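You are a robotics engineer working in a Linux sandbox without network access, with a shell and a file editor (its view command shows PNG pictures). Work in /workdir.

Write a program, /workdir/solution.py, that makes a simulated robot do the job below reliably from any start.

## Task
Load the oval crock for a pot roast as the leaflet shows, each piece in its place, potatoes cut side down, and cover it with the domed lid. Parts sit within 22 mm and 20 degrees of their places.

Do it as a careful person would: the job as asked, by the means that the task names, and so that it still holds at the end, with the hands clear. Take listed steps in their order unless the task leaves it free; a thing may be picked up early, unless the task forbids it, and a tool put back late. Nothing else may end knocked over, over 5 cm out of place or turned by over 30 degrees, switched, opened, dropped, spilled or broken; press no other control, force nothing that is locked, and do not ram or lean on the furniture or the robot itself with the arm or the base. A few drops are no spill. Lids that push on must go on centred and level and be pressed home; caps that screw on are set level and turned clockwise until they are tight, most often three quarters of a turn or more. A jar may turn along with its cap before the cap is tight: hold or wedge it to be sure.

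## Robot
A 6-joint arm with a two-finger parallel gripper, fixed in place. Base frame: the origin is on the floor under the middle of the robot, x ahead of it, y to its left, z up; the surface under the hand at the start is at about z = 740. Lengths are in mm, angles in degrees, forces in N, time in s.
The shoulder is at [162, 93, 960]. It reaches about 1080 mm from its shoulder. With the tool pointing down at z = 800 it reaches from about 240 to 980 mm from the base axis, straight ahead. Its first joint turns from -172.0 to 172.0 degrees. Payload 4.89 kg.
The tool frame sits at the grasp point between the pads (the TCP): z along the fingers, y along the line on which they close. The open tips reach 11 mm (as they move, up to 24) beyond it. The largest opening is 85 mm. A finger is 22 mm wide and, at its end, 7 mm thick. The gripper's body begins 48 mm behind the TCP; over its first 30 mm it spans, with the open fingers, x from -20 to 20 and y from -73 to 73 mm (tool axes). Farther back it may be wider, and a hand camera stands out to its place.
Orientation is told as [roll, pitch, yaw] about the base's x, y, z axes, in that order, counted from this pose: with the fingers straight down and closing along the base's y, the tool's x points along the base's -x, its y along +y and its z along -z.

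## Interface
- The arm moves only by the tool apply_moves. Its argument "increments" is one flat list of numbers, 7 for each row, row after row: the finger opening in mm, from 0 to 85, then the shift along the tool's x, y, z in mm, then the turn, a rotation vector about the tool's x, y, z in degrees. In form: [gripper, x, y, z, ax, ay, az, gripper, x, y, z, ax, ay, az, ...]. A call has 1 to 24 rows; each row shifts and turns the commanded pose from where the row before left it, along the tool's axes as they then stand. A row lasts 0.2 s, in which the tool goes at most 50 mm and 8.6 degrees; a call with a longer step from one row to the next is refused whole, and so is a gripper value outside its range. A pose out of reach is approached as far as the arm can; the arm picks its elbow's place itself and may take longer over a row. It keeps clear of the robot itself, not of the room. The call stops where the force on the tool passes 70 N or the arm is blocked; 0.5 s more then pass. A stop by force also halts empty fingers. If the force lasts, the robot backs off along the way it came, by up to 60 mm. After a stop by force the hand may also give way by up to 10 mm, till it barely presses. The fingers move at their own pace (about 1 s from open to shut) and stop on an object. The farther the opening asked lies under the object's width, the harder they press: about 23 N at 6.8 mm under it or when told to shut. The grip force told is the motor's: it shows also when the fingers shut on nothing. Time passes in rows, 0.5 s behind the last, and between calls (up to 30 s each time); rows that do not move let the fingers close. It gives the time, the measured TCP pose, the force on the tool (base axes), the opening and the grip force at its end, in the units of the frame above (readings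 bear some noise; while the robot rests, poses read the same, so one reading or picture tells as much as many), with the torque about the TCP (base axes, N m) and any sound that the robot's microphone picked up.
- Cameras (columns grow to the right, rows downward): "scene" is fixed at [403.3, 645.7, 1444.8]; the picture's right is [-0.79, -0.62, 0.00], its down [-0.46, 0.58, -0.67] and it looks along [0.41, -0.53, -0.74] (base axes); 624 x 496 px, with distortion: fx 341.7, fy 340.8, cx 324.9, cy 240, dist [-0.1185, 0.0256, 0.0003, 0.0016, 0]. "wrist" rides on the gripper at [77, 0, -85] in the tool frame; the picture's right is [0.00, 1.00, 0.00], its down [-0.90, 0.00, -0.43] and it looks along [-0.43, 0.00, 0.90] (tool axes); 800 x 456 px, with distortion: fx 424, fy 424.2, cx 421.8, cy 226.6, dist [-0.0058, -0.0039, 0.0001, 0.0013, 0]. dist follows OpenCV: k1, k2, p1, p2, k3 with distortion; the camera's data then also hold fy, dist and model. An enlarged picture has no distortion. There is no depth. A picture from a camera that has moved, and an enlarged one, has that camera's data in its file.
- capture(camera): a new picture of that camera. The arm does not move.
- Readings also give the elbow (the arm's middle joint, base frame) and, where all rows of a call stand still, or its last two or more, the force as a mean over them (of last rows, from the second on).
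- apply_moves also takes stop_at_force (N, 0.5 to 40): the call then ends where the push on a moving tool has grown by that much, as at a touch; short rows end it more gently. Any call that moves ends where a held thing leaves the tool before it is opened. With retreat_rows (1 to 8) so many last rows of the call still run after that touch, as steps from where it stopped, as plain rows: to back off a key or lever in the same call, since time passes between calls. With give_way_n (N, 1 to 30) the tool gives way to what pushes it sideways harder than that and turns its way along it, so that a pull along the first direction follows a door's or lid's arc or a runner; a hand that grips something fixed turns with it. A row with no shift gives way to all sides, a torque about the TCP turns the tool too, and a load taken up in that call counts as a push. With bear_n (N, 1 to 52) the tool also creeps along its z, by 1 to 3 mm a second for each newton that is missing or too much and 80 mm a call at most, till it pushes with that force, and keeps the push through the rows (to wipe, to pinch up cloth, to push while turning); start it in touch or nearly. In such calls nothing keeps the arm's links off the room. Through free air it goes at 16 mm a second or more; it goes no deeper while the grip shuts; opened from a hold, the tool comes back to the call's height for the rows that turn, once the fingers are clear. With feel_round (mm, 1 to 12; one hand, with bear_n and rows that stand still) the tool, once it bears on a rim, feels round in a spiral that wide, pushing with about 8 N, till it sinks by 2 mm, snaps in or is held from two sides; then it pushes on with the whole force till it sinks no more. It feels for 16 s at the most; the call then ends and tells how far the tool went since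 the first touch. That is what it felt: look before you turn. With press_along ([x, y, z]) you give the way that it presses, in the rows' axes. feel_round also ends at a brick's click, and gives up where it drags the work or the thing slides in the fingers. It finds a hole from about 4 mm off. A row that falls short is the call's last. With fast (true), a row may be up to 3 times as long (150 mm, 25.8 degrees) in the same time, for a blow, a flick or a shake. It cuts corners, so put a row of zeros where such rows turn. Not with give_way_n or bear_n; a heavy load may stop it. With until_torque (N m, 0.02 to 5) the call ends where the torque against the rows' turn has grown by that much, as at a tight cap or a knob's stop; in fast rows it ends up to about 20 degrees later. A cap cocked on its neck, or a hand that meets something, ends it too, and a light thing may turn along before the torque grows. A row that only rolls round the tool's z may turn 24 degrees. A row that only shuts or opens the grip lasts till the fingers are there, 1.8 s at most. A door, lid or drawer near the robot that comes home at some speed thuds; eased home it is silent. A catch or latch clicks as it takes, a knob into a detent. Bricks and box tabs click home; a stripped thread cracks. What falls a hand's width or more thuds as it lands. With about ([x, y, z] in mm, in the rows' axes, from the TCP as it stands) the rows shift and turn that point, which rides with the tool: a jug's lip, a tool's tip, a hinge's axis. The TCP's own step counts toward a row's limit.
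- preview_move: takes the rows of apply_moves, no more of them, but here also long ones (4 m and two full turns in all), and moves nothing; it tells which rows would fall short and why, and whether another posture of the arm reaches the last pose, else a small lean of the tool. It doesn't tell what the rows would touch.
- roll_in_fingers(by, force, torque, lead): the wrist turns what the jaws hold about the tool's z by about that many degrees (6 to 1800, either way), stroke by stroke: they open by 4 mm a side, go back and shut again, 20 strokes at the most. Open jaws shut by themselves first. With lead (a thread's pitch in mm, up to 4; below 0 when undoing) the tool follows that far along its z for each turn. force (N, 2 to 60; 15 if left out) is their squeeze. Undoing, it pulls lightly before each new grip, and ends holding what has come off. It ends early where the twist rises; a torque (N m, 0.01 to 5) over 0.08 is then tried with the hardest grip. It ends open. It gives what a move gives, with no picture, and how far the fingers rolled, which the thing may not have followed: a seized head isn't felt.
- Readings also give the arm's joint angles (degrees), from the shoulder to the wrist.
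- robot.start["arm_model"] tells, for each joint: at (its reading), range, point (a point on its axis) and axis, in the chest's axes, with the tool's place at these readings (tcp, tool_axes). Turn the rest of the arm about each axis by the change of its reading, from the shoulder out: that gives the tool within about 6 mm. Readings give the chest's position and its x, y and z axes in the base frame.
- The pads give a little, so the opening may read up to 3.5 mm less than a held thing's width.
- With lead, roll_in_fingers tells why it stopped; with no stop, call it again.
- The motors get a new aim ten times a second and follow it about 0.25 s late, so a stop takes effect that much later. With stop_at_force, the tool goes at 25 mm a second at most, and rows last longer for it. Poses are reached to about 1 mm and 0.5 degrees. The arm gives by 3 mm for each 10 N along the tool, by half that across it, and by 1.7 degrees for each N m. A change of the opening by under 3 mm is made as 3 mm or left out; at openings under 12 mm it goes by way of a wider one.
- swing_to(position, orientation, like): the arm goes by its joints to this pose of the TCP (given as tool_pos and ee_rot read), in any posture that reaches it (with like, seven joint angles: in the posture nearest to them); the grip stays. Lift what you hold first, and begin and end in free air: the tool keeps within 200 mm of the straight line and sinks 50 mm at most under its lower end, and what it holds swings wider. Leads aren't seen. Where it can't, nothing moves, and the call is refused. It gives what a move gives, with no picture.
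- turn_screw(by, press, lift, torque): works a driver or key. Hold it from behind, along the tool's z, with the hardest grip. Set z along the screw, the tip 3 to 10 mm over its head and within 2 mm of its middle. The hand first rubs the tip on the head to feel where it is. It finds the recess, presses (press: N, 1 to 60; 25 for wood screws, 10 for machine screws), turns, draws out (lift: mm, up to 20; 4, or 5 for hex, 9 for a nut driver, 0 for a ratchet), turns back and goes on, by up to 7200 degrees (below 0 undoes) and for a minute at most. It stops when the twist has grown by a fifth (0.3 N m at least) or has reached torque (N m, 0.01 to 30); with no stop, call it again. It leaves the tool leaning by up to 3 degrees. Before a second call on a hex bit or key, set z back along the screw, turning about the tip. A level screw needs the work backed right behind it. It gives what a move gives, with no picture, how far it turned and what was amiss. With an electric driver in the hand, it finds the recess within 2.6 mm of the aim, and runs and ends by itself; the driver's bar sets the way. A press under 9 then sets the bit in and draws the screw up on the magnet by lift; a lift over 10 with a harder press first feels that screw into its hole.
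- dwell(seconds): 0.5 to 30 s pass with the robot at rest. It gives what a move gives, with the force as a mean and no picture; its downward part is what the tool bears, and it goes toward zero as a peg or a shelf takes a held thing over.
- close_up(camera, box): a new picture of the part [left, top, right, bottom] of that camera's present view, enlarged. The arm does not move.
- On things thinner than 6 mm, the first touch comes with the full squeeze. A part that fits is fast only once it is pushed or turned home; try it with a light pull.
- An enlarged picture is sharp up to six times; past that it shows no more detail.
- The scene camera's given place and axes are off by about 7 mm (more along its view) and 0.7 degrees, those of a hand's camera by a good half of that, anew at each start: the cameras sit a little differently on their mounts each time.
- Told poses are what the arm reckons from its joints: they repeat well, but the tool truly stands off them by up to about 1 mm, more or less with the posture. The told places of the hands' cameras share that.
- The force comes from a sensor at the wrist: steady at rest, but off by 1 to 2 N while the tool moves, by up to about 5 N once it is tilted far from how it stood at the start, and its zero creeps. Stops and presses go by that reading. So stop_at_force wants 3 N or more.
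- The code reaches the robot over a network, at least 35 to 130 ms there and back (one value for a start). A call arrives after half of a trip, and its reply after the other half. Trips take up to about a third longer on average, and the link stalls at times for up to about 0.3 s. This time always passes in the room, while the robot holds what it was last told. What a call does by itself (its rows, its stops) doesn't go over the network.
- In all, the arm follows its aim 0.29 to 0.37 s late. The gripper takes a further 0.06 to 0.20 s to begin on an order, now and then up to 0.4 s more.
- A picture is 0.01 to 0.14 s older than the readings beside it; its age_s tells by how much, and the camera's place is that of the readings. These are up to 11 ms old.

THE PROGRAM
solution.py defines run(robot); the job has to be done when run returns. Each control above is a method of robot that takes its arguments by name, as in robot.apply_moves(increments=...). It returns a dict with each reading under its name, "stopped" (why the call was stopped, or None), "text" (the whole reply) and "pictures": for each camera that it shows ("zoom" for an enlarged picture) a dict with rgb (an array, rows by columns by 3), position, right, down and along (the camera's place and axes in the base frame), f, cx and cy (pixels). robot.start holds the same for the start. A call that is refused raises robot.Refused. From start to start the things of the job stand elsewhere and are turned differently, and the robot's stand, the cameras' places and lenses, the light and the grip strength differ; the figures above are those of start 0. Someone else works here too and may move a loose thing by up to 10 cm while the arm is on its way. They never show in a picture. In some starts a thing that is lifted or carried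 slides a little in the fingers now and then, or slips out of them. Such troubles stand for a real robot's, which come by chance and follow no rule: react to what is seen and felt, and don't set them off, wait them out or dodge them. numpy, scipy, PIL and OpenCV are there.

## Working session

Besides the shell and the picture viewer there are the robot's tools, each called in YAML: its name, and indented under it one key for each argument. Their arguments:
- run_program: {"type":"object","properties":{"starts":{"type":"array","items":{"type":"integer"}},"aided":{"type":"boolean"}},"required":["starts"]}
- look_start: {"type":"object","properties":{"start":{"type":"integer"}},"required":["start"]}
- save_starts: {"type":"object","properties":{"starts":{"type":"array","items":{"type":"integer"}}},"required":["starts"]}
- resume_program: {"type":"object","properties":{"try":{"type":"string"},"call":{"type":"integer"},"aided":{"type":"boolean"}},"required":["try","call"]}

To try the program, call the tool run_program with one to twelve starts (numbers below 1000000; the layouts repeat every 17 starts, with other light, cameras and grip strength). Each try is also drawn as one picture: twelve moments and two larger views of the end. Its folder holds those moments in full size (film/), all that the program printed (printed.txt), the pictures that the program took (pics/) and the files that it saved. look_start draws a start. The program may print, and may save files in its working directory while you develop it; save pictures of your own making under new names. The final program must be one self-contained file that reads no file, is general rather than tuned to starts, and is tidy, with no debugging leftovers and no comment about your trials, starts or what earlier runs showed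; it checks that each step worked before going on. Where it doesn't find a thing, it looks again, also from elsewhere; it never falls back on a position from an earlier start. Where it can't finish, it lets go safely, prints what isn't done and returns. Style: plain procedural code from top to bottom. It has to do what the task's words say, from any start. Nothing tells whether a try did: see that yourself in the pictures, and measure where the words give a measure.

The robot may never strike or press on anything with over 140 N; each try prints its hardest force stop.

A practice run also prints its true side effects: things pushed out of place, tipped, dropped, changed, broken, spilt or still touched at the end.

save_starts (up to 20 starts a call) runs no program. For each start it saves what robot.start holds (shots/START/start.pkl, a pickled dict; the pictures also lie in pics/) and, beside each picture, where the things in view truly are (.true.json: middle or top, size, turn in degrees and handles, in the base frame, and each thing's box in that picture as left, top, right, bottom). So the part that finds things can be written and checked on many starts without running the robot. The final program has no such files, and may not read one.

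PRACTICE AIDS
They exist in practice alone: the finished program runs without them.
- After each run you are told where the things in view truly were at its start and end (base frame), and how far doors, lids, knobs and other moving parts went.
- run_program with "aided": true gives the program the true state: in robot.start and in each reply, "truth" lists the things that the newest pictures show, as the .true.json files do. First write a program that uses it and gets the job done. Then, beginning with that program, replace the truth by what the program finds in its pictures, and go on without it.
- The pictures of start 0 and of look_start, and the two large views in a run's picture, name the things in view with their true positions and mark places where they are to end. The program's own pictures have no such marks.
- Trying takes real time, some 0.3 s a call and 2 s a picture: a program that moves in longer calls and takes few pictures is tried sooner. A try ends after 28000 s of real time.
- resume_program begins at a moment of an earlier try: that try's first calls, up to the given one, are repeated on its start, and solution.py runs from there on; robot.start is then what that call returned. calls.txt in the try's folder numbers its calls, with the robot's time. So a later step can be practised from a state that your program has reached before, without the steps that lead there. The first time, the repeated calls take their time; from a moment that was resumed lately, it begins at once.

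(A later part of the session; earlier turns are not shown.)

View /workdir/tmp/a.png

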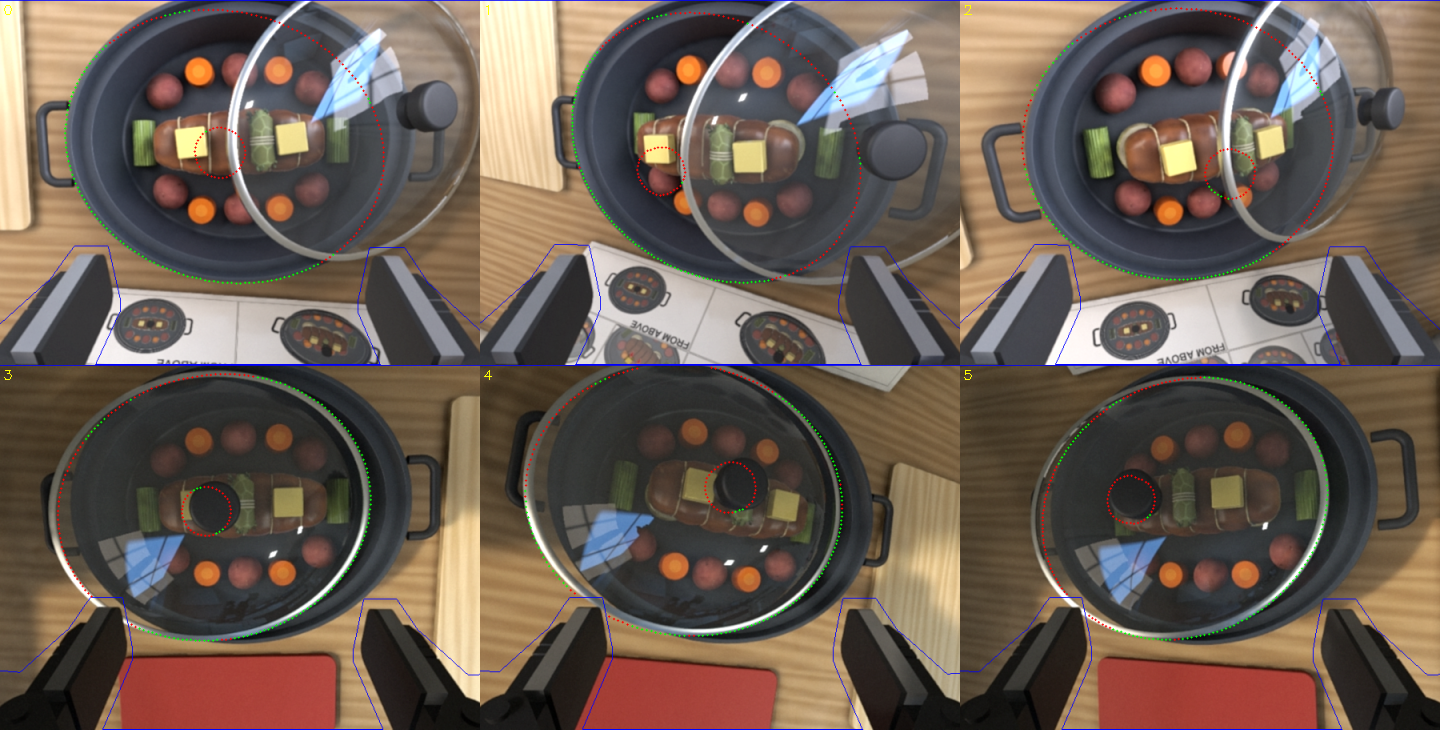

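```bash
cd /workdir && wc -l src/*.py && cat src/a_head.py src/b_see.py
```

```text
  203 src/a_head.py
  296 src/b_see.py
   98 src/c_arm.py
  317 src/d_plan.py
  334 src/e_know.py
  284 src/f_job.py
 1532 total
"""Load the oval crock for a pot roast as its leaflet shows, and cover it.

Things are found with the hand camera, by fitting the outline of each one's known shape to
several pictures. Grips and set-downs are chosen among many tool orientations, by the arm's
reach and by the room that the hand has over a height map of the table.
Lengths are in mm and angles in degrees. A pose is [x, y, z, roll, pitch, yaw].
"""
from functools import lru_cache

import cv2
import numpy as np
from scipy import ndimage
from scipy.spatial import ConvexHull
from scipy.spatial.transform import Rotation

TABLE = 740.0
FLOOR = TABLE + 6                      # the crock's floor
SEAT = TABLE + 60                      # where the lid rests on it
UP = np.array([0.0, 0.0, 1.0])

# The leaflet's steps: each kind's places as (along, across, turn), from the crock's middle.
STEPS = {
    "onion": [(0, 0, 0), (-61, 0, 0), (61, 0, 0)],
    "roast": [(0, 0, 0)],
    "potato": [(u, side * v, 0) for u, v in ((0, 80), (-88, 61), (88, 61)) for side in (1, -1)],
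    "carrot": [(u, v, 0) for u in (-46, 46) for v in (-79.5, 79.5)],
    "celery": [(-115.5, 0, 90), (115.5, 0, 90)],
    "herbs": [(0, 0, 90)],
    "butter": [(-45, 0, 0), (45, 0, 0)],
    "lid": [(0, 0, 0)],
}
ON_ROAST = ("herbs", "butter")
# How a piece may come to lie after a fall: its kind, and how far it has rolled about its own x.
TUMBLES = {"upturned potato": ("potato", 180), "upended potato": ("potato", 90), "upturned celery": ("celery", 180),
           "rolled carrot": ("carrot", 90), "rolled herbs": ("herbs", 90), "upended butter": ("butter", 90)}
# The turn after which a thing looks the same; round ones are left out.
PERIODS = {"roast": 180, "celery": 180, "herbs": 180, "butter": 90, "lid": 180,
           "upended potato": 360, "upturned celery": 180, "rolled carrot": 180, "rolled herbs": 180, "upended butter": 180}


# ---------------------------------------------------------------- geometry

def unit(v):
    return v / np.maximum(np.linalg.norm(v, axis=-1, keepdims=True), 1e-9)


def turn(vector):
    return Rotation.from_rotvec(vector, degrees=True).as_matrix()


def heading(axes):
    return np.degrees(np.arctan2(axes[..., 1, 0], axes[..., 0, 0]))


def angle_of(cosine):
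    return np.degrees(np.arccos(np.clip(cosine, -1, 1)))


def wrap(angle, period=360):
    return (angle + period / 2) % period - period / 2


def lathe(profile, longer=0.0, count=32):
    """Points of a round or oval body, from the (radius, height) pairs of its profile."""
    a = np.linspace(0, 2 * np.pi, count, endpoint=False)
    return np.vstack([np.c_[(r + longer) * np.cos(a), r * np.sin(a), np.full(count, z)] for r, z in profile])


def slab(length, width, heights, corner=0.5):
    """Points of a rectangle with round corners, at each of the heights."""
    a = np.radians(np.arange(7.5, 360, 15))
    x = np.sign(np.cos(a)) * (length / 2 - corner) + corner * np.cos(a)
    y = np.sign(np.sin(a)) * (width / 2 - corner) + corner * np.sin(a)
    return np.vstack([np.c_[x, y, np.full(len(a), z)] for z in heights])


def loaf(stations, width, height, power=1.0):
    """Points of a body along x, from (x, relative size) pairs; a power under 1 makes it squarer."""
    a = np.linspace(0, 2 * np.pi, 24, endpoint=False)
    y, z = (np.sign(c) * np.abs(c) ** power / 2 for c in (np.cos(a), np.sin(a)))
    return np.vstack([np.c_[np.full(len(a), side * x), s * width * y, s * height * z]
                      for x, s in stations for side in (-1, 1)])


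DOME = np.radians(np.arange(0, 91, 15))
ARCH = np.radians(np.arange(0, 181, 20))
SHAPES = {
    "onion": lathe([(27.3, -8), (27.3, 8)]),
    "roast": loaf([(10, 1), (35, .97), (58, .88), (76, .72), (86, .5), (91, .2)], 69, 58, .8),
    "potato": lathe([(20.7, -11.5), *zip(20.7 * np.cos(DOME), 20.7 * np.sin(DOME) - 9.2)]),
    "carrot": lathe([(15.6, -10), (15.6, 7), (12.5, 10)]),
    "celery": np.array([[x, 13.3 * np.cos(a), 16 * np.sin(a) - 8] for x in (-26, 26) for a in ARCH]),
    "herbs": loaf([(19, 1), (28, .6)], 22, 15),
    "butter": slab(28, 28, (-7, 7)),
    "lid": lathe([(138.5, -43.5), (138.5, -36), (105, -16), (60, -1), (20, 4)], 27.5, 64),
    "knob": lathe([(20, -7), (20, 5), (17, 8)]),
    "crock": lathe([(122, -36), (148.3, 26), (148.3, 31.7)], 29.5, 64),
    "board": slab(390, 300, (-5, 5), 15),
    "tray": slab(280, 110, (-5, 5), 15),
    "leaflet": np.array([[x, y + .55 * z, z] for x in (-215, 215) for y in (0, 3) for z in (0, 265)]),
}
SHAPES.update({name: SHAPES[kind] @ turn([roll, 0, 0]).T for name, (kind, roll) in TUMBLES.items()})
# The edges that the camera sees best, where these are not the shape's own outline.
OUTLINES = {
    "lid": lathe([(138.5, -43.5), (138.5, -38)], 27.5, 64),
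    "leaflet": np.array([[x, .55 * z, z] for x in (-215, 215) for z in (0, 130)]),
    "upturned potato": lathe([(19.3, 11.5)]),
}
# The room that a thing takes, where that is more than its shape.
SOLIDS = {
    "crock": lathe([(124, -36), (149, 24), (149, 35)], 29, 64),
    "handles": slab(428, 94, (22, 32), 15),
    "lid": np.vstack([SHAPES["lid"], SHAPES["knob"] + (0, 0, 35.5)]),
}
# Mixes of the channels (red, warm, light) in which a thing stands out from what lies round it.
MIXES = {
    "onion": [(-1.5, -1, .3)],
    "roast": [(-.6, 0, 0), (.3, .5, 0)],
    "potato": [(.6, 0, 0), (-.6, 0, 0)],
    "carrot": [(.3, .4, 0)],
    "celery": [(-.6, 0, 0)],
    "herbs": [(-.9, 0, 0)],
    "butter": [(-1.2, 0, 0)],
    "lid": [(0, -1, 0), (0, 0, .3)],
    "knob": [(0, -.5, -.15)],
    "crock": [(0, -.5, -.15)],
    "board": [(-1, -.7, .25)],
    "tray": [(.5, 0, 0)],
    "leaflet": [(0, -.7, .2)],
    "upturned potato": [(-1.5, -1, .3)],
    "upended potato": [(.6, 0, 0), (-.6, 0, 0), (-1.5, -1, .3)],
    "upturned celery": [(-.6, 0, 0)],
    "rolled carrot": [(.3, .4, 0)],
    "rolled herbs": [(-.9, 0, 0)],
    "upended butter": [(-1.2, 0, 0)],
}
PALE = ("onion", "upturned potato")  # in the dark crock, these stand out by their light alone


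def new_thing(kind, centre, yaw=0.0):
    return {"kind": kind, "centre": np.array(centre, float), "axes": turn(yaw * UP), "views": [], "quality": 0.0}


def points_of(thing, shapes=SHAPES):
    return thing["centre"] + (shapes if thing["kind"] in shapes else SHAPES)[thing["kind"]] @ thing["axes"].T


def family(kind):
    return TUMBLES.get(kind, (kind,))[0]


def lean_of(thing):
    return angle_of(thing["axes"][2, 2])


def inside(crock, point):
    """Whether the point lies within the crock's flaring wall, or over it."""
    u, v, z = (point - crock["centre"]) @ crock["axes"]
    radius = 133 + .36 * z
    return np.hypot(u / (radius + 29), v / radius) < 1


def half_height(kind):
    return -SHAPES[kind][:, 2].min()


# ---------------------------------------------------------------- the hand

CAMERA = np.array([77.0, 0.0, -85.0])  # in the tool's frame


def tip_reach(gap):
    """How far the fingertips stand beyond the TCP at this opening."""
    return np.sqrt(57.5 ** 2 - (gap / 2 - 5.5) ** 2) - 33.3


def bar(a, b, radius, half_width, spacing):
    """Surface points of a finger link between two (y, z) points of the tool's frame."""
    line = np.linspace(a, b, int(np.linalg.norm(np.subtract(b, a)) / spacing) + 2)
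    across = np.linspace(-half_width, half_width, int(2 * half_width / spacing) + 2)
    side = radius * unit(line[-1] - line[0])[::-1] * (1, -1)
    ends = radius * unit(line[-1] - line[0])
    rim = np.vstack([line + side, line - side, line[0] - ends, line[-1] + ends])
    return np.array([[x, y, z] for x in across for y, z in rim])


def finger_parts(gap):
    """The convex parts of both fingers, each as points in the tool's frame; the pads come first."""
    face, tip = gap / 2, tip_reach(gap)
    joint = np.array([face + 7.7, tip - 44.5])
    heel = joint + (18, -6.5)
    swing = np.radians(40) - np.arcsin((face - 5.5) / 57.5)
    knuckle = np.array([30.6 + 32 * np.cos(swing - .19), -83.7 + 32 * np.sin(swing - .19)])
    pad = np.array([[x, face + y, tip - z] for x in (-11, -4, 4, 11) for y in (0, 7) for z in (0, 5, 11, 19, 28, 37)])
    parts = [pad, bar((face + 6, tip - 14), joint + (6, 4), 4, 8, 8), bar(joint, heel, 6, 13, 9),
             bar((13.2, -77.7), joint, 6, 19.5, 13), bar(heel, knuckle, 6, 14, 13)]
    return [part * (1, side, 1) for part in parts for side in (1, -1)]


BODY = np.vstack([
    slab(30, 60, (-64,), 10), lathe([(38, -100), (38, -140), (45, -185), (60, -240)], count=16),
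    [[x, y, z] for x in (-62, -45) for y in (-15, 0, 15) for z in (-80, -120)],
    np.array([[x, y, z] for x in (-17, 0, 17) for y in (-17, 0, 17) for z in (2, -30)]) @ turn([0, -25.5, 0]).T + CAMERA])


# ---------------------------------------------------------------- pictures

def camera_of(view):
    """The camera's true place and axes (as rows), by what is known of its mount."""
    mount = view["mount"]
    return view["position"] + mount[:3] @ view["axes"], turn(mount[3:]).T @ view["axes"]


def project(view, points):
    """Pixels of points in the base frame; those behind or far beside the camera land outside."""
    position, axes = camera_of(view)
    local = (points - position) @ axes.T
    depth = np.maximum(local[..., 2], 1)
    x, y = np.clip(local[..., 0] / depth, -1.6, 1.6), np.clip(local[..., 1] / depth, -1.6, 1.6)
    k1, k2, p1, p2, k3 = view["dist"]
    r = x * x + y * y
    scale = 1 + r * (k1 + r * (k2 + r * k3))
    return np.stack([view["f"] * (x * scale + 2 * p1 * x * y + p2 * (r + 2 * x * x)) + view["cx"],
                     view["fy"] * (y * scale + p1 * (r + 2 * y * y) + 2 * p2 * x * y) + view["cy"]], -1)


def cover(view, mask, points, value):
    cv2.fillConvexPoly(mask, cv2.convexHull(np.round(project(view, points)).astype(np.int32)), value)


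def make_view(picture, pose, gap, mount):
    """A picture as channels (red, warm, light), with a mask of where the fingers do not hide it.

    Wood, greys, sun and shade differ in "warm" and "light" alone, so "red" shows just the food.
    """
    view = {key: np.array(picture[key], float) for key in ("position", "f", "fy", "cx", "cy", "dist")}
    view["axes"] = unit(np.array([picture["right"], picture["down"], picture["along"]], float))
    view["mount"] = mount
    r, g, b = cv2.split(np.log(cv2.GaussianBlur(picture["rgb"].astype(np.float32), (0, 0), 1.0) + 8))
    view["channels"] = cv2.merge([(r - g) - .66 * (g - b), .5 * (r - g) + .75 * (g - b), (r + g + b) / 3])
    free = np.ones(r.shape, np.uint8)
    for part in finger_parts(gap):
        cover(view, free, pose[:3] + part @ tool_axes(pose[3:]).T, 0)
    view["free"] = cv2.erode(free, np.ones((15, 15), np.uint8) if mount.any() else np.ones((35, 35), np.uint8))
    return view


def sample(image, pixels):
    pixels = pixels.astype(np.float32)
    return cv2.remap(image, pixels[..., 0], pixels[..., 1], cv2.INTER_LINEAR, borderValue=0)


def hidden(crock, points, eye):
    """Which of a piece's points the crock's wall or handles hide from the eye."""
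    level = crock["centre"][2] + 30
    crossings = points + (eye - points) * (level - points[:, 2:]) / (eye[2] - points[:, 2:])
    u, v, _ = np.abs((crossings - crock["centre"]) @ crock["axes"]).T
    if inside(crock, points.mean(0)):
        return (points[:, 2] < level) & (np.hypot(u / 166, v / 138) > 1)
    return (points[:, 2] < level) & ((np.hypot(u / 181, v / 152) < 1) | (np.abs(np.maximum(u - 208, v - 40)) < 9))


def behind(roast, points, eye):
    """Which points the roast, taken as an ellipsoid, hides from the eye."""
    start, end = ((point - roast["centre"]) @ roast["axes"] / (98, 37, 31) for point in (points, eye))
    rays = unit(end - start)
    return np.linalg.norm(start - np.minimum((start * rays).sum(1, keepdims=True), 0) * rays, axis=1) < 1


def edge_points(thing, view, span):
    """Seek the thing's outline in a view, up to `span` to either side of where it is expected.

    Gives, for each visible outline point: the point, its outward normal, how far out the edge
    lies from it, and the edge's strength from 0 to 1.
    """
    eye, axes = camera_of(view)
    corners = points_of(thing, OUTLINES)
    corners = corners[(corners - eye) @ axes[2] > 30]
    if len(corners) < 3:
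        return np.zeros((0, 3)), np.zeros((0, 3)), np.zeros(0), np.zeros(0)
    local = (corners - eye) @ axes.T
    ring = corners[cv2.convexHull((500 * local[:, :2] / local[:, 2:]).astype(np.float32), returnPoints=False)[:, 0]]
    sides = np.roll(ring, -1, 0) - ring
    lengths = np.linalg.norm(np.cross(sides, unit(ring - eye)), axis=1) + 1e-6
    ends = np.cumsum(lengths)
    count = int(np.clip(ends[-1] / 4, 40, 200))
    at = (np.arange(count) + .5) * ends[-1] / count
    side = np.searchsorted(ends, at)
    points = ring[side] + sides[side] * (1 - (ends[side] - at) / lengths[side])[:, None]
    normals = unit(np.cross(sides[side], points - eye))
    normals *= np.sign(((points - ring.mean(0)) * normals).sum(1))[:, None]

    step = max(np.linalg.norm(points - eye, axis=1).min() / view["f"], span / 12, .4)
    offsets = step * np.arange(-int(span / step) - 3, int(span / step) + 4)
    pixels = project(view, points[:, None] + offsets[:, None] * normals[:, None])
    seen = sample(view["free"], pixels)[:, np.abs(offsets) < 3.5 * step].all(1)
    mixes, bleed = MIXES[thing["kind"]], 0
    if thing["kind"] in COLOURS:
        seen &= ~hidden(view["world"]["crock"], points, eye)
        for roast in all_of(view["world"], "roast"):
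            seen &= ~behind(roast, points, eye) | (thing["centre"][2] > roast["centre"][2])
        bleed = 1.6  # blur carries the brighter side's colour over the edge
    if thing["kind"] in PALE and inside(view["world"]["crock"], thing["centre"]):
        mixes, bleed = mixes + [(0, 0, .3)], .7
    elif thing["kind"] == "onion":  # its side is the colour of wood, so only its upper rim counts
        seen &= (points - thing["centre"]) @ thing["axes"][:, 2] > 7
    channels = sample(view["channels"], pixels)
    profile = channels @ np.transpose(mixes)
    drop = (profile[:, :-4] + profile[:, 1:-3] - profile[:, 3:-1] - profile[:, 4:]).max(2) / 2
    drop *= ndimage.minimum_filter1d(sample(view["free"], pixels), 5, axis=1)[:, 2:-2]
    offsets = offsets[2:-2]
    best = 1 + (drop * np.exp(-.4 * (offsets / span) ** 2))[:, 1:-1].argmax(1)
    before, peak, after = (drop[np.arange(count), best + i] for i in (-1, 0, 1))
    shift = offsets[best] + step * np.clip(.5 * (after - before) / np.maximum(2 * peak - before - after, 1e-6), -1, 1)
    inner, outer = (channels[np.arange(count), np.clip(best + i, 0, len(offsets) + 3), 2] for i in (-1, 5))
    shift -= bleed * (inner - outer) * np.linalg.norm(points - eye, axis=1) / view["f"]
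    strength = np.clip((peak - .03) / .05, 0, 1)
    return points[seen], normals[seen], shift[seen], strength[seen]


def equations(thing, view, span):
    """Weighted linear equations for a small shift and turn of the thing, and of the camera."""
    points, normals, shift, strength = edge_points(thing, view, span)
    eye, axes = camera_of(view)
    noise = .5 + np.linalg.norm(points - eye, axis=1) / 300
    weight = np.sqrt(strength / (1 + (shift / (.35 * span)) ** 2)) / noise / 2
    of_thing = np.c_[normals, np.radians(np.cross(points - thing["centre"], normals))]
    of_camera = -np.c_[normals @ axes.T, np.radians(np.cross(points - eye, normals)) @ axes.T]
    return of_thing * weight[:, None], of_camera * weight[:, None], shift * weight


def nudge(thing, change):
    thing["centre"] = thing["centre"] + change[:3]
    thing["axes"] = turn(change[3:]) @ thing["axes"]


def support(thing, view):
    """How many outline points the view shows, and the share of them that lie on an edge.

    Where one piece meets another, no edge need show.
    """
    points, normals, shift, strength = edge_points(thing, view, 5)
    slack = 1.5 + np.linalg.norm(thing["centre"] - view["position"]) / 400
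    shares = strength / (1 + (shift / slack) ** 4)
    if thing["kind"] in COLOURS and len(points):
        neighbours = np.zeros(view["free"].shape, np.uint8)
        for other in view["world"]["things"]:
            if other["kind"] in COLOURS and 14 < np.linalg.norm(other["centre"] - thing["centre"]) < 70:
                cover(view, neighbours, points_of(other), 1)
        shares = np.maximum(shares, .6 * sample(neighbours, project(view, points + 3 * normals)[None])[0])
    return len(points), float(shares.sum() / max(len(points), 1))


# How far a fit may stray: x, y, z and the turns about them.
FLAT = np.array([30, 30, .05, .02, .02, 20])
FREE = np.array([20, 20, 8, 12, 12, 25])


def fit(thing, views, freedom, spans=(12, 9, 6, 4, 3, 3)):
    """A copy of the thing, moved so that its outline meets the edges in the views."""
    thing, moved = dict(thing), np.zeros(6)
    for span in spans:
        matrix, vector = np.diag(freedom ** -2.0), -moved * freedom ** -2.0
        for view in views:
            rows, _, shift = equations(thing, view, span)
            matrix, vector = matrix + rows.T @ rows, vector + rows.T @ shift
        change = np.linalg.solve(matrix, vector)
        nudge(thing, change)
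        moved += change
    counts, shares = np.reshape([support(thing, view) for view in views], (-1, 2)).T
    thing["quality"] = float(counts @ shares / max(counts.sum(), 30))
    thing["views"] = [view for view, count, share in zip(views, counts, shares) if count >= 15 and share > .4]
    return thing


def best_of(things):
    return max(things, key=lambda thing: thing["quality"])


def calibrate(things, mount):
    """Find how the camera sits on its mount, so that all views of each thing agree."""
    for span in (9, 7, 5, 4, 3, 3):
        hold = np.array([2.5, 2.5, 7, .4, .4, .4]) ** -2.0
        matrix, vector, parts = np.diag(hold), -mount * hold, []
        for thing in things:
            rows, camera, shift = map(np.concatenate, zip(*[equations(thing, view, span) for view in thing["views"]]))
            freedom = FREE if thing["kind"] in COLOURS else FLAT
            own = np.linalg.solve(rows.T @ rows + np.diag(freedom ** -2.0), rows.T @ np.c_[camera, shift])
            rest = camera.T @ (np.c_[camera, shift] - rows @ own)
            matrix, vector = matrix + rest[:, :6], vector + rest[:, 6]
            parts.append(own)
        change = np.linalg.solve(matrix, vector)
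        mount += change
        for thing, own in zip(things, parts):
            nudge(thing, own[:, 6] - own[:, :6] @ change)


# ---------------------------------------------------------------- finding things

def top_view(views, points):
    """The channels at a grid of points, averaged over the views, and where any view shows them."""
    total, weights = np.zeros(points.shape, np.float32), np.zeros(points.shape[:2], np.float32)
    for view in views:
        pixels = project(view, points)
        down = np.maximum(unit(view["position"] - points)[..., 2], 0)
        weight = (ndimage.uniform_filter(sample(view["free"], pixels).astype(np.float32), 7) ** 8
                  * sample(view["free"], pixels) * down ** 8).astype(np.float32)
        total += weight[..., None] * sample(view["channels"], pixels)
        weights += weight
    return total / np.maximum(weights, 1e-9)[..., None], weights > 1e-4


def grid_round(centre, reach, cell, height):
    x, y = np.meshgrid(*(np.arange(c - reach, c + reach, cell) for c in centre[:2]))
    return np.dstack([x, y, np.full(x.shape, height)])


def find_large(kind, views, centre, reach, yaws, cell=6.0):
    """Slide a large thing's outline over the table, and fit it from where it matches best."""
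    corners = OUTLINES.get(kind, SHAPES[kind])
    level = corners[np.abs(corners[:, 0]) > np.abs(corners[:, 0]).max() - .1, 2].mean() * (kind != "leaflet")
    size = int(np.abs(corners[:, :2]).max() * 1.3 / cell) + 5
    grid = grid_round(centre, reach + size * cell, cell, centre[2] + level)
    tops = [top_view([view], grid) for view in views]
    patterns = []
    for yaw in yaws:
        filled = np.zeros((2 * size + 1, 2 * size + 1), np.float32)
        cv2.fillConvexPoly(filled, cv2.convexHull(np.int32((corners @ turn(yaw * UP).T)[:, :2] / cell + size + .5)), 1)
        patterns.append(np.dstack(np.gradient(ndimage.gaussian_filter(filled, 1))))
    fits = []
    for mix in MIXES[kind]:
        slopes, shown = np.zeros(grid.shape[:2] + (2,), np.float32), np.zeros(grid.shape[:2], np.float32)
        for channels, seen in tops:
            slope = np.dstack(np.gradient(ndimage.gaussian_filter(channels @ np.float32(mix), 1)))
            seen = ndimage.binary_erosion(seen, iterations=2)
            slopes += seen[..., None] * slope / (np.linalg.norm(slope, axis=2, keepdims=True) + .02)
            shown += seen
        slopes /= np.maximum(shown, 1)[..., None]
        starts = []
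        for yaw, pattern in zip(yaws, patterns):
            _, best, _, (column, row) = cv2.minMaxLoc(cv2.matchTemplate(slopes, pattern, cv2.TM_CCORR))
            starts.append((-best, yaw, *grid[row + size, column + size, :2]))
        fits += [fit(new_thing(kind, [x, y, centre[2]], yaw), views, FLAT, (16, 12, 9, 6, 4, 4))
                 for _, yaw, x, y in sorted(starts)[:3]]
    return best_of(fits)


# For each small piece: the ranges of its hue and its warmth, how much of the warmth counts
# as hue, and the radii of a disc that it mostly fills and of a ring that passes round it.
COLOURS = {
    "onion": ((-.17, 0), (-.15, .5), 0, 20, 35),
    "potato": ((.25, .62), (-.1, .62), 0, 14, 28),
    "carrot": ((.52, 1.5), (.55, 2), .9, 11, 24),
    "celery": ((-.8, -.25), (0, .75), 0, 17, 36),
    "herbs": ((-.45, -.1), (0, .75), 0, 17, 37),
    "butter": ((-.38, -.1), (.1, .68), 0, 10, 27),
    "upturned potato": ((-.2, 0), (-.1, .5), 0, 13, 28),
    "upended potato": ((.2, .62), (-.1, .62), 0, 9, 26),
    "upturned celery": ((-.8, -.25), (0, .75), 0, 17, 36),
    "rolled carrot": ((.52, 1.5), (.55, 2), .9, 9, 25),
    "rolled herbs": ((-.45, -.1), (0, .75), 0, 13, 37),
    "upended butter": ((-.38, -.1), (.1, .68), 0, 6, 24),
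}


def has_colour(kind, channels):
    hues, warmths, share = COLOURS[kind][:3]
    warm = channels[..., 1] + .6 * share * np.maximum(channels[..., 2] - 4.8, 0)  # glare pales a warm colour
    hue = channels[..., 0] + share * warm
    return (hues[0] < hue) & (hue < hues[1]) & (warmths[0] < warm) & (warm < warmths[1])


def coloured_as(kind, piece):
    """Whether a fitted outline is filled with the kind's colour. A potato on its edge shows its cut side too."""
    outline = points_of(piece, OUTLINES)
    core = .55 * outline + .45 * outline.mean(0)
    colours = [np.zeros((0, 3))]
    for view in piece["views"]:
        pixels = project(view, core)[None]
        colours.append(sample(view["channels"], pixels)[sample(view["free"], pixels) > 0])
    colours = np.vstack(colours)
    return len(colours) > len(core) / 2 and has_colour(kind, colours).mean() > (.2 if kind == "upended potato" else .45)


def spots(kind, grid, channels, seen):
    """Places in a top view that have the piece's colour and stand out on nearly all sides."""
    inner, outer = COLOURS[kind][3:]
    cell = grid[0, 1, 0] - grid[0, 0, 0]
    disc = cv2.getStructuringElement(cv2.MORPH_ELLIPSE, (2 * int(inner / cell) + 1,) * 2).astype(np.float32)
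    within = cv2.filter2D(channels, -1, disc / disc.sum())
    mix = np.float32(MIXES[kind][0])
    around = ndimage.gaussian_filter(channels @ mix, 2.5 / cell)
    steps = [within @ mix - np.roll(around, np.int32(np.round(outer / cell * np.array([np.sin(a), np.cos(a)]))), (0, 1))
             for a in np.radians(np.arange(0, 360, 30))]
    steps = np.abs(steps) if kind == "potato" else np.array(steps)
    score = np.sort(steps, axis=0)[3:8].mean(0) * ndimage.binary_erosion(seen, disc) * has_colour(kind, within)
    score = ndimage.gaussian_filter(score, 2 / cell)
    peaks = (score == ndimage.maximum_filter(score, int(30 / cell))) & (score > .05)
    return grid[peaks][np.argsort(-score[peaks])][:20]
```

```bash
cd /workdir && cat src/c_arm.py src/d_plan.py
```

```text
# ---------------------------------------------------------------- the arm

SHOULDER = np.array([60.0, 0.0, 960.0])  # on the first joint's axis
FOLD, STRETCH = 150.0, 815.0             # the least and most from shoulder to wrist


def tool_axes(angles):
    return Rotation.from_euler("xyz", angles, degrees=True).as_matrix() * (-1, 1, -1)


def posture(position, axes):
    """For tool poses: the wrist's (outward, upward) place from the shoulder, and joints 1, 5 and 6."""
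    x, z = axes[..., 0], axes[..., 2]
    hub = position - 242 * z - SHOULDER
    swing = np.arctan2(hub[..., 1], hub[..., 0]) - np.arcsin(134 / np.maximum(np.hypot(hub[..., 0], hub[..., 1]), 135))
    side = np.stack([-np.sin(swing), np.cos(swing), 0 * swing], -1)
    link = unit(np.cross(side, z))
    wrist = hub + 100 * link
    outward = wrist[..., 0] * np.cos(swing) + wrist[..., 1] * np.sin(swing)
    roll = np.arctan2((x * np.cross(z, link)).sum(-1), (x * link).sum(-1))
    return outward, wrist[..., 2], np.degrees(swing), angle_of((side * z).sum(-1)), np.degrees(roll)


def reachable(position, axes, margin=0.0):
    outward, upward, _, bend, roll = posture(position, axes)
    stretch = np.hypot(outward, upward)
    return ((FOLD + margin < stretch) & (stretch < STRETCH - margin) & (outward > 90)
            & (upward > np.where(outward > 760, -115, -65)) & (np.abs(bend - 90) < 58) & (np.abs(roll) < 168))


def unwrapped(pose):
    """The same pose, with the yaw that the last joint's range gives it."""
    pose = np.array(pose, float)
    _, _, swing, _, roll = posture(pose[:3], tool_axes(pose[3:]))
    pose[5] += 360 * np.round((swing - roll - pose[5]) / 360)
    return pose


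def pose_of(position, axes):
    return unwrapped([*position, *Rotation.from_matrix(axes * (-1, 1, -1)).as_euler("xyz", degrees=True)])


def raised(pose, shift):
    return pose + np.r_[shift, 0, 0, 0]


def within_reach(path):
    """The path, drawn in or pushed out where the arm could not follow it."""
    path, axes = path.copy(), tool_axes(path[:, 3:])
    for _ in range(4):
        outward, upward, swing, _, _ = posture(path[:, :3], axes)
        least, most = (np.sqrt(np.maximum(stretch ** 2 - upward ** 2, 90 ** 2)) for stretch in (FOLD, STRETCH))
        change = np.clip(outward, least, most) - outward
        path[:, :2] += change[:, None] * np.c_[np.cos(np.radians(swing)), np.sin(np.radians(swing))]
    return path


def paced(path, step):
    """The path's poses after its first, spaced for rows of at most `step` and a matching turn."""
    axes = tool_axes(path[:, 3:])
    turns = angle_of(((axes[1:] * axes[:-1]).sum((1, 2)) - 1) / 2)
    efforts = np.maximum(np.linalg.norm(np.diff(path[:, :3], axis=0), axis=1) / step, turns / min(8, step / 4.5))
    total = np.r_[0, np.cumsum(efforts + 1e-6)]
    at = np.linspace(0, total[-1], int(total[-1]) + 2)[1:]
    return np.transpose([np.interp(at, total, column) for column in path.T])


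def note(world, reply):
    world["pose"] = unwrapped([*reply["tool_pos"], *reply["ee_rot"]])
    world["gap"], world["squeeze"] = reply["finger_gap"], reply["gripper_force"]
    return reply


def follow(world, poses, **guard):
    """Pass through the poses, one to a row. Gives why the move stopped early, or None."""
    poses = np.vstack([world["pose"], poses])
    axes = tool_axes(poses[:, 3:])
    shifts = np.einsum("nij,ni->nj", axes[:-1], np.diff(poses[:, :3], axis=0))
    turns = Rotation.from_matrix(axes[:-1].transpose(0, 2, 1) @ axes[1:]).as_rotvec(degrees=True)
    rows = np.c_[np.full(len(shifts), world["opening"]), shifts, turns]
    for first in range(0, len(rows), 24):
        reply = note(world, world["robot"].apply_moves(increments=rows[first:first + 24].ravel().tolist(), **guard))
        if reply["stopped"]:
            if "left the tool" in reply["stopped"]:
                world["held"] = None
            return reply["stopped"]
    return None


def go_straight(world, goal, step, **guard):
    return follow(world, paced(within_reach(np.linspace(world["pose"], goal, 12)), step), **guard)


def set_fingers(world, opening):
    world["opening"] = float(np.clip(opening, 0, 85))
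    follow(world, [world["pose"]] * 2)


# ---------------------------------------------------------------- the height map

CELL = 2.0
CORNER = np.array([-200.0, -1200.0])
CELLS = np.array([800, 1250])
PLUMB = np.zeros(3)


def cell_of(points):
    return np.clip((points[..., :2] - CORNER) / CELL + .5, 0, CELLS - 1).astype(np.int32)


def height_at(heights, points):
    cells = cell_of(points)
    return heights[cells[..., 0], cells[..., 1]]


@lru_cache(maxsize=100)
def relief(kind, placing):
    """The top of a thing as a patch of the map: its cells and their heights."""
    centre, axes = np.array(placing[:3]), np.reshape(placing[3:], (3, 3))
    points = points_of({"kind": kind, "centre": centre, "axes": axes}, SOLIDS)
    cells = tuple(slice(low, high + 1) for low, high in zip(cell_of(points.min(0)), cell_of(points.max(0))))
    x, y = CORNER[:, None, None] + CELL * np.mgrid[cells]
    top, bottom = np.full(x.shape, np.inf), np.full(x.shape, -np.inf)
    for a, b, c, d in np.unique(ConvexHull(points - centre).equations.round(5), axis=0):
        level = centre[2] - (a * (x - centre[0]) + b * (y - centre[1]) + d) / (max(c, 1e-3) if c >= 0 else c)
        top, bottom = (np.minimum(top, level), bottom) if c >= 0 else (top, np.maximum(bottom, level))
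    top[top < bottom] = 0
    if kind in ("crock", "handles"):
        u, v = np.moveaxis(np.dstack([x - centre[0], y - centre[1]]) @ axes[:2, :2], 2, 0)
        top = np.minimum(top, FLOOR + 5 * np.maximum(np.hypot(u * 118 / 146, v) - 116, 0))
    return cells, top


def sheared(points, slant):
    """Points as they line up along a slant, given as the sideways run for each mm of height."""
    return points - (points[..., 2:] - TABLE) * slant


def height_map(things, slant=PLUMB):
    heights = np.full(CELLS, TABLE, np.float32)
    for thing in things:
        placing = (*sheared(thing["centre"], slant), *(thing["axes"] - np.outer(slant, thing["axes"][2])).ravel())
        for part in [thing["kind"]] + ["handles"] * (thing["kind"] == "crock"):
            cells, top = relief(part, placing)
            heights[cells] = np.maximum(heights[cells], top)
    return heights


def widened(heights, radius):
    return cv2.dilate(heights, cv2.getStructuringElement(cv2.MORPH_ELLIPSE, (2 * int(radius / CELL) + 1,) * 2))


def others(world, thing):
    return [other for other in world["things"] if other is not thing]


def obstacles(world, but=None, slant=PLUMB):
    """The height map of all but one thing. Beyond the work area, unknown things may stand."""
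    heights = height_map(others(world, but), slant)
    return np.maximum(heights, np.float32(TABLE + 60 * (world["outside"] > 60)))


def mark_work_area(world):
    """Note how far each cell lies outside (or, below 0, inside) the area that the things span."""
    corners = cell_of(np.vstack([points_of(thing) for thing in world["things"]]))
    area = world.setdefault("area", np.zeros(CELLS, np.uint8))
    cv2.fillConvexPoly(area, cv2.convexHull(corners[:, ::-1].copy()), 1)
    world["outside"] = CELL * (cv2.distanceTransform(1 - area, cv2.DIST_L2, 5) - cv2.distanceTransform(area, cv2.DIST_L2, 5))


def past_bounds(world, positions, axes, margin):
    """How far the wrist comes within the margin of the work area's ends and back, where walls may stand."""
    wrist = positions - 242 * axes[..., 2] - world["origin"]
    u, v = wrist @ np.cross(UP, world["away"]), wrist @ world["away"]
    return np.maximum(np.maximum(np.abs(u + 40) - 640, v - 380) + margin, 0)


def levels_under(thing, heights, share):
    """The heights under the thing, out to that share of its size."""
    spread = np.linspace(0, share, 4)[:, None, None] * (points_of(thing) - thing["centre"])
    return height_at(heights, thing["centre"] + spread)


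def set_on(thing, level):
    """A copy of the thing whose lowest point lies at that level."""
    return dict(thing, centre=thing["centre"] + (level - points_of(thing)[:, 2].min()) * UP)


# ---------------------------------------------------------------- choosing how to hold

# The hand's orientations as [roll, pitch, yaw] in a piece's own frame.
HOLDS = np.array([[roll, pitch, yaw] for roll in (-15, -8, 0, 8, 15) for pitch in range(-75, 76, 5)
                  for yaw in np.arange(0, 360, 7.5)])
HOLD_AXES = tool_axes(HOLDS)
# For each kind: its widths across and along (0: not to be gripped so), the level of the fingertips
# from its middle, how much higher they may be, how far it may lean when it is set down, and the
# least squeeze that holds it.
GRIPS = {
    "onion": (55, 55, -6.5, 7, 17, 4),
    "roast": (67, 0, -13, 3, 6, 16),
    "potato": (41, 41, -10.3, 7, 17, 8),
    "carrot": (31, 31, -8, 9, 17, 8),
    "celery": (26, 51, -6.5, 6, 17, 3),
    "herbs": (23, 57, -6, 6, 11, 3),
    "butter": (28, 28, -5.2, 6, 11, .65),
    "lid": (40, 40, 20, 0, 1, 18),
    "upturned potato": (41, 41, -4.5, 5, 56, 8),
    "upended potato": (23, 41, -10, 8, 36, 8),
    "upturned celery": (26, 51, -6.5, 6, 51, 3),
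    "rolled carrot": (20, 31, -11, 8, 26, 8),
    "rolled herbs": (15, 57, -7, 6, 26, 3),
    "upended butter": (0, 28, -10, 8, 26, .65),
}
RELEASE = 6.0  # how far over a thing's width the fingers open to let go


def approach_to(piece, slant):
    """From a grip to where the hand takes its last look: just over the piece, or clear of the crock."""
    return 75 * (UP + slant) if slant.any() else 45 * unit(piece["axes"][:, 2] + UP)


def approaches_to(world, piece):
    """The ways in which the hand may come, as (slant, how far the pads stand aside from the piece's middle).

    It comes straight down, off the middle in the crowded crock, and at a slant under the crock's rim or handle.
    """
    crock, plain = world["crock"], [(PLUMB, 0)]
    if piece["kind"] not in COLOURS:
        return plain
    if inside(crock, piece["centre"]):
        return plain + [(PLUMB, -7), (PLUMB, 7)]
    if (height_at(widened(height_map([crock]), 8), points_of(piece)) < piece["centre"][2] + 30).all():
        return plain
    outward = unit((piece["centre"] - crock["centre"]) * (1, 1, 0))
    return plain + [(run * turn(angle * UP) @ outward, 0) for run in (.55, 1.1) for angle in range(-60, 61, 15)]


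def rate_holds(world, piece, heights, spare, gripping, slant=PLUMB, aside=0):
    """Rate each hold of the piece where it stands, with the fingers open by `spare` more than it.

    The hand comes down along the slant, for which the heights are mapped.
    Gives the costs (infinite where a hold cannot be), the TCP's places and the widths gripped.
    """
    across, along, level, slack = GRIPS[piece["kind"]][:4]
    widths = np.where(np.abs(wrap(HOLDS[:, 2], 180)) < 45, across, along)
    allowed, skews = widths > 0, 0
    if piece["kind"] in PERIODS and piece["kind"] != "lid":
        skews = np.abs(wrap(HOLDS[:, 2], 90))
        yields = piece["kind"] in TUMBLES and family(piece["kind"]) != "butter" and spare > 10
        allowed &= skews < (8 if not gripping else 16 if yields else 1)
    x, y, z = HOLD_AXES.transpose(2, 0, 1)
    tips = tip_reach(widths - 2)
    local = -(tips - 8)[:, None] * z + aside * np.cross(y, UP)
    local[:, 2] = level - tips * z[:, 2] + 11 * np.abs(x[:, 2]) + (widths / 2 + 7) * np.abs(y[:, 2])
    positions, axes = piece["centre"] + local @ piece["axes"].T, piece["axes"] @ HOLD_AXES
    allowed &= reachable(positions, axes, -2) & reachable(positions + approach_to(piece, slant), axes, -8)
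    allowed &= np.abs(axes[..., 1] @ slant) < .12
    if gripping:  # both fingers have to meet the piece
        allowed &= widths * np.abs(y[:, 2]) < 2 * half_height(piece["kind"]) - 7

    needs = np.full((4, len(HOLDS)), 99.0)
    maps = [widened(heights, radius) for radius in (0, 2, 4, 8)]
    for width in set(widths[allowed]):
        group = allowed & (widths == width)
        hand = np.vstack([BODY, *finger_parts(min(width + spare, 85)), *finger_parts(width - 2)[:2]])
        points = (positions[group, None] + hand @ axes[group].transpose(0, 2, 1)).astype(np.float32)
        cells = cell_of(sheared(points, slant) if slant.any() else points)
        needs[:, group] = [(wide[cells[..., 0], cells[..., 1]] - points[..., 2]).max(1) for wide in maps]
    slack = np.maximum(slack - .8 * widths * np.abs(y[:, 2]), 0)  # a rolled hand has one finger higher already
    lifts = np.clip(needs[1] + 1, 0, gripping * slack / (1 + np.linalg.norm(slant)))
    outward, upward, _, _, roll = posture(positions, axes)
    costs = (.04 * np.abs(HOLDS[:, 1]) + (.6 if gripping else .1) * np.abs(HOLDS[:, 0]) + .7 * (lifts + gripping * skews)
             + np.array([8, 8, 4, 2]) @ np.clip((needs - lifts) / 4, 0, 1)
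             + .003 * np.abs(roll) + .4 * np.maximum(np.hypot(outward, upward) - STRETCH + 10, 0)
             + .03 * np.maximum(-65 - upward, 0) + .1 * past_bounds(world, positions, axes, 40))
    for pose in world["failed"]:
        near = np.linalg.norm(positions - pose[:3], axis=1) < 20
        costs += 8 * near * (angle_of(np.abs(axes[..., 1] @ tool_axes(pose[3:])[:, 1])) < 20)
    costs[needs[0] - lifts > 2] = np.inf
    return costs, positions + lifts[:, None] * (UP + slant), widths


def best_pair(kind, righting, grips, releases):
    """The cheapest pair of holds that sets the piece down level and turned right: (cost, grip, release).

    In righting a tumbled piece, the holds differ by its roll.
    """
    roll, limit, count = (TUMBLES[kind][1], GRIPS[kind][4], 4000) if righting else (0, min(GRIPS[kind][4], 17), 2000)
    first, second = (np.argsort(costs)[:min(np.isfinite(costs).sum(), count)] for costs in (grips, releases))
    if not len(first) or not len(second):
        return np.inf, None, None
    cosine = np.float32(turn([roll, 0, 0])[:, 2] @ HOLD_AXES[first]) @ np.float32(HOLD_AXES[second, 2].T)
    lean = angle_of(np.abs(cosine) if family(kind) in ("carrot", "herbs", "butter") else cosine) * min(17 / limit, 1)
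    costs = grips[first, None] + releases[second] + np.where(lean > min(limit, 17), np.inf, .1 * lean + .01 * lean ** 2)
    if kind in PERIODS and not righting:
        twist = np.abs(wrap(HOLDS[first, 2, None] - HOLDS[second, 2], PERIODS[kind]))
        costs += np.where(twist > (1 if kind in ("lid", "roast") else 8), np.inf, .6 * twist)
    i, j = np.unravel_index(costs.argmin(), costs.shape)
    return costs[i, j], first[i], second[j]


def roomiest(target, heights):
    """The target, shifted a little if its neighbours crowd it."""
    shifts = np.array([[x, y, 0] for x in range(-10, 11, 2) for y in range(-10, 11, 2) if x * x + y * y <= 100])
    points = points_of(target) + shifts[:, None]
    costs = .25 * np.linalg.norm(shifts, axis=1)
    for radius, weight in ((0, 6), (2, 3), (4, 1.5), (6, .8)):
        costs += weight * np.clip((height_at(widened(heights, radius), points) - points[..., 2]).max(1) / 3, 0, 1)
    return dict(target, centre=target["centre"] + shifts[costs.argmin()])


def free_spots(world, piece, count):
    """Flat, open spots within easy reach and well apart, where a piece can be set down and gripped anew."""
    heights = height_map(others(world, piece))
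    flat = (widened(heights, 2) + widened(-heights, 2) < 1) & (heights < TABLE + 12) & (np.abs(heights - FLOOR) > 1)
    room = CELL * cv2.distanceTransform(np.uint8(flat & (world["outside"] < 0)), cv2.DIST_L2, 5)
    x, y = CORNER[:, None, None] + CELL * np.indices(CELLS)
    score = (np.minimum(room, 60) - .2 * np.maximum(np.abs(np.hypot(x - SHOULDER[0], y) - 600) - 150, 0)
             - .02 * np.hypot(x - piece["centre"][0], y - piece["centre"][1]))
    found = []
    while len(found) < count and (not found or room.flat[score.argmax()] > 35):
        best = np.unravel_index(score.argmax(), CELLS)
        found.append(np.array([x[best], y[best], heights[best]]))
        score[np.hypot(x - x[best], y - y[best]) < 120] = -np.inf
    return found


# ---------------------------------------------------------------- getting about

def carried(world):
    """The held thing as it now stands."""
    held, axes = world["held"], tool_axes(world["pose"][3:])
    return dict(held, centre=world["pose"][:3] + axes @ held["centre"], axes=axes @ held["axes"])


def take_in_hand(world, thing):
    axes = tool_axes(world["pose"][3:])
    world["held"] = dict(thing, centre=(thing["centre"] - world["pose"][:3]) @ axes, axes=axes.T @ thing["axes"])


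def clear_levels(world, path, heights):
    """The least height of the TCP at each pose for the hand and its load to pass over the map."""
    bulk = [BODY, *finger_parts(world["gap"]), *finger_parts(world["opening"])]
    bulk = np.vstack(bulk + ([points_of(world["held"])] if world["held"] else []))
    points = path[:, None, :3] + bulk @ tool_axes(path[:, 3:]).transpose(0, 2, 1)
    return path[:, 2] + (height_at(heights, points) - points[..., 2]).max(1) + 18


def route(world, goal):
    """A path from over the hand to over the goal that arches over all that stands between."""
    heights = widened(obstacles(world), 16)
    share = np.linspace(0, 1, 60)
    routes = []
    for bow in (0, 70, 150, 250):
        line = np.linspace(world["pose"], goal, len(share))
        if np.abs(line[:, 4]).max() > 52:  # a steep hand stands upright to turn round
            line[:, 3:] = np.transpose([np.interp(share, (0, 1 / 3, 2 / 3, 1), (a, i * a, i * b, b))
                                        for a, b, i in zip(line[0, 3:], goal[3:], (0, 0, 1))])
        line[:, :2] -= bow * np.sin(np.pi * share)[:, None] * unit(line[:, :2] - SHOULDER[:2])
        path = within_reach(line)
        for _ in range(3):
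            levels = np.maximum(path[:, 2], clear_levels(world, path, heights))
            line[:, 2] = np.minimum(np.maximum.accumulate(levels), np.maximum.accumulate(levels[::-1])[::-1])
            line[:, 2] = ndimage.uniform_filter1d(ndimage.maximum_filter1d(line[:, 2], 7), 7, mode="nearest")
            path = within_reach(line)
        routes.append((path[:, 2].max() + .3 * bow, bow, path))
    return min(routes)[2]


def travel(world, goal, stay_high=False):
    """Go up, over and down to the goal, or only to over it. Gives whether the hand got there."""
    path = route(world, goal)
    step = 30 if world["held"] else 45
    legs = [np.linspace(world["pose"], path[0], 8), path] + ([] if stay_high else [np.linspace(path[-1], goal, 8)])
    poses = [paced(np.vstack([leg[:1], within_reach(leg[1:])]), step) for leg in legs]
    stopped = follow(world, np.vstack([np.vstack([leg, leg[-1:]]) for leg in poses]))
    return not stopped and np.linalg.norm(world["pose"][:3] - poses[-1][-1, :3]) < 12


GAZES = np.array([[roll, pitch, yaw] for roll in range(-20, 21, 10) for pitch in range(-55, 56, 5)
                  for yaw in range(0, 360, 10)], float)


def gaze_pose(world, point, distance, sight=-UP, across=None):
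    """A pose from which the camera sees the point between and before the fingers.

    It looks as nearly along `sight` as the arm allows, with the picture's width along `across`.
    """
    axes = tool_axes(GAZES)
    rays = axes @ unit(np.array([-.32, 0, .95]))
    positions = point - distance * rays - axes @ CAMERA
    roll = posture(positions, axes)[4]
    roll_now = posture(world["pose"][:3], tool_axes(world["pose"][3:]))[4]
    costs = angle_of(rays @ unit(sight)) + .2 * np.abs(GAZES[:, 0]) + .03 * np.abs(roll - roll_now) + .03 * np.abs(roll)
    if across is not None:
        costs += .15 * angle_of(np.abs(axes[..., 1] @ across))
    costs += 1e3 * ~reachable(positions, axes, 18) + past_bounds(world, positions, axes, 110)
    best = np.argsort(costs)[:300]
    poses = np.c_[positions, GAZES][best]
    blocked = clear_levels(world, poses, widened(obstacles(world), 30)) > poses[:, 2]
    return unwrapped(poses[(costs[best] + 200 * blocked).argmin()])


def snap(world):
    picture = world["robot"].capture(camera="wrist")["pictures"]["wrist"]
    return dict(make_view(picture, world["pose"], world["gap"], world["mount"]), world=world)


def look_at(world, point, distance, sight=-UP, across=None):
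    if not world["held"]:
        world["opening"] = 85.0
    travel(world, gaze_pose(world, point, distance, sight, across))
    return snap(world)
```

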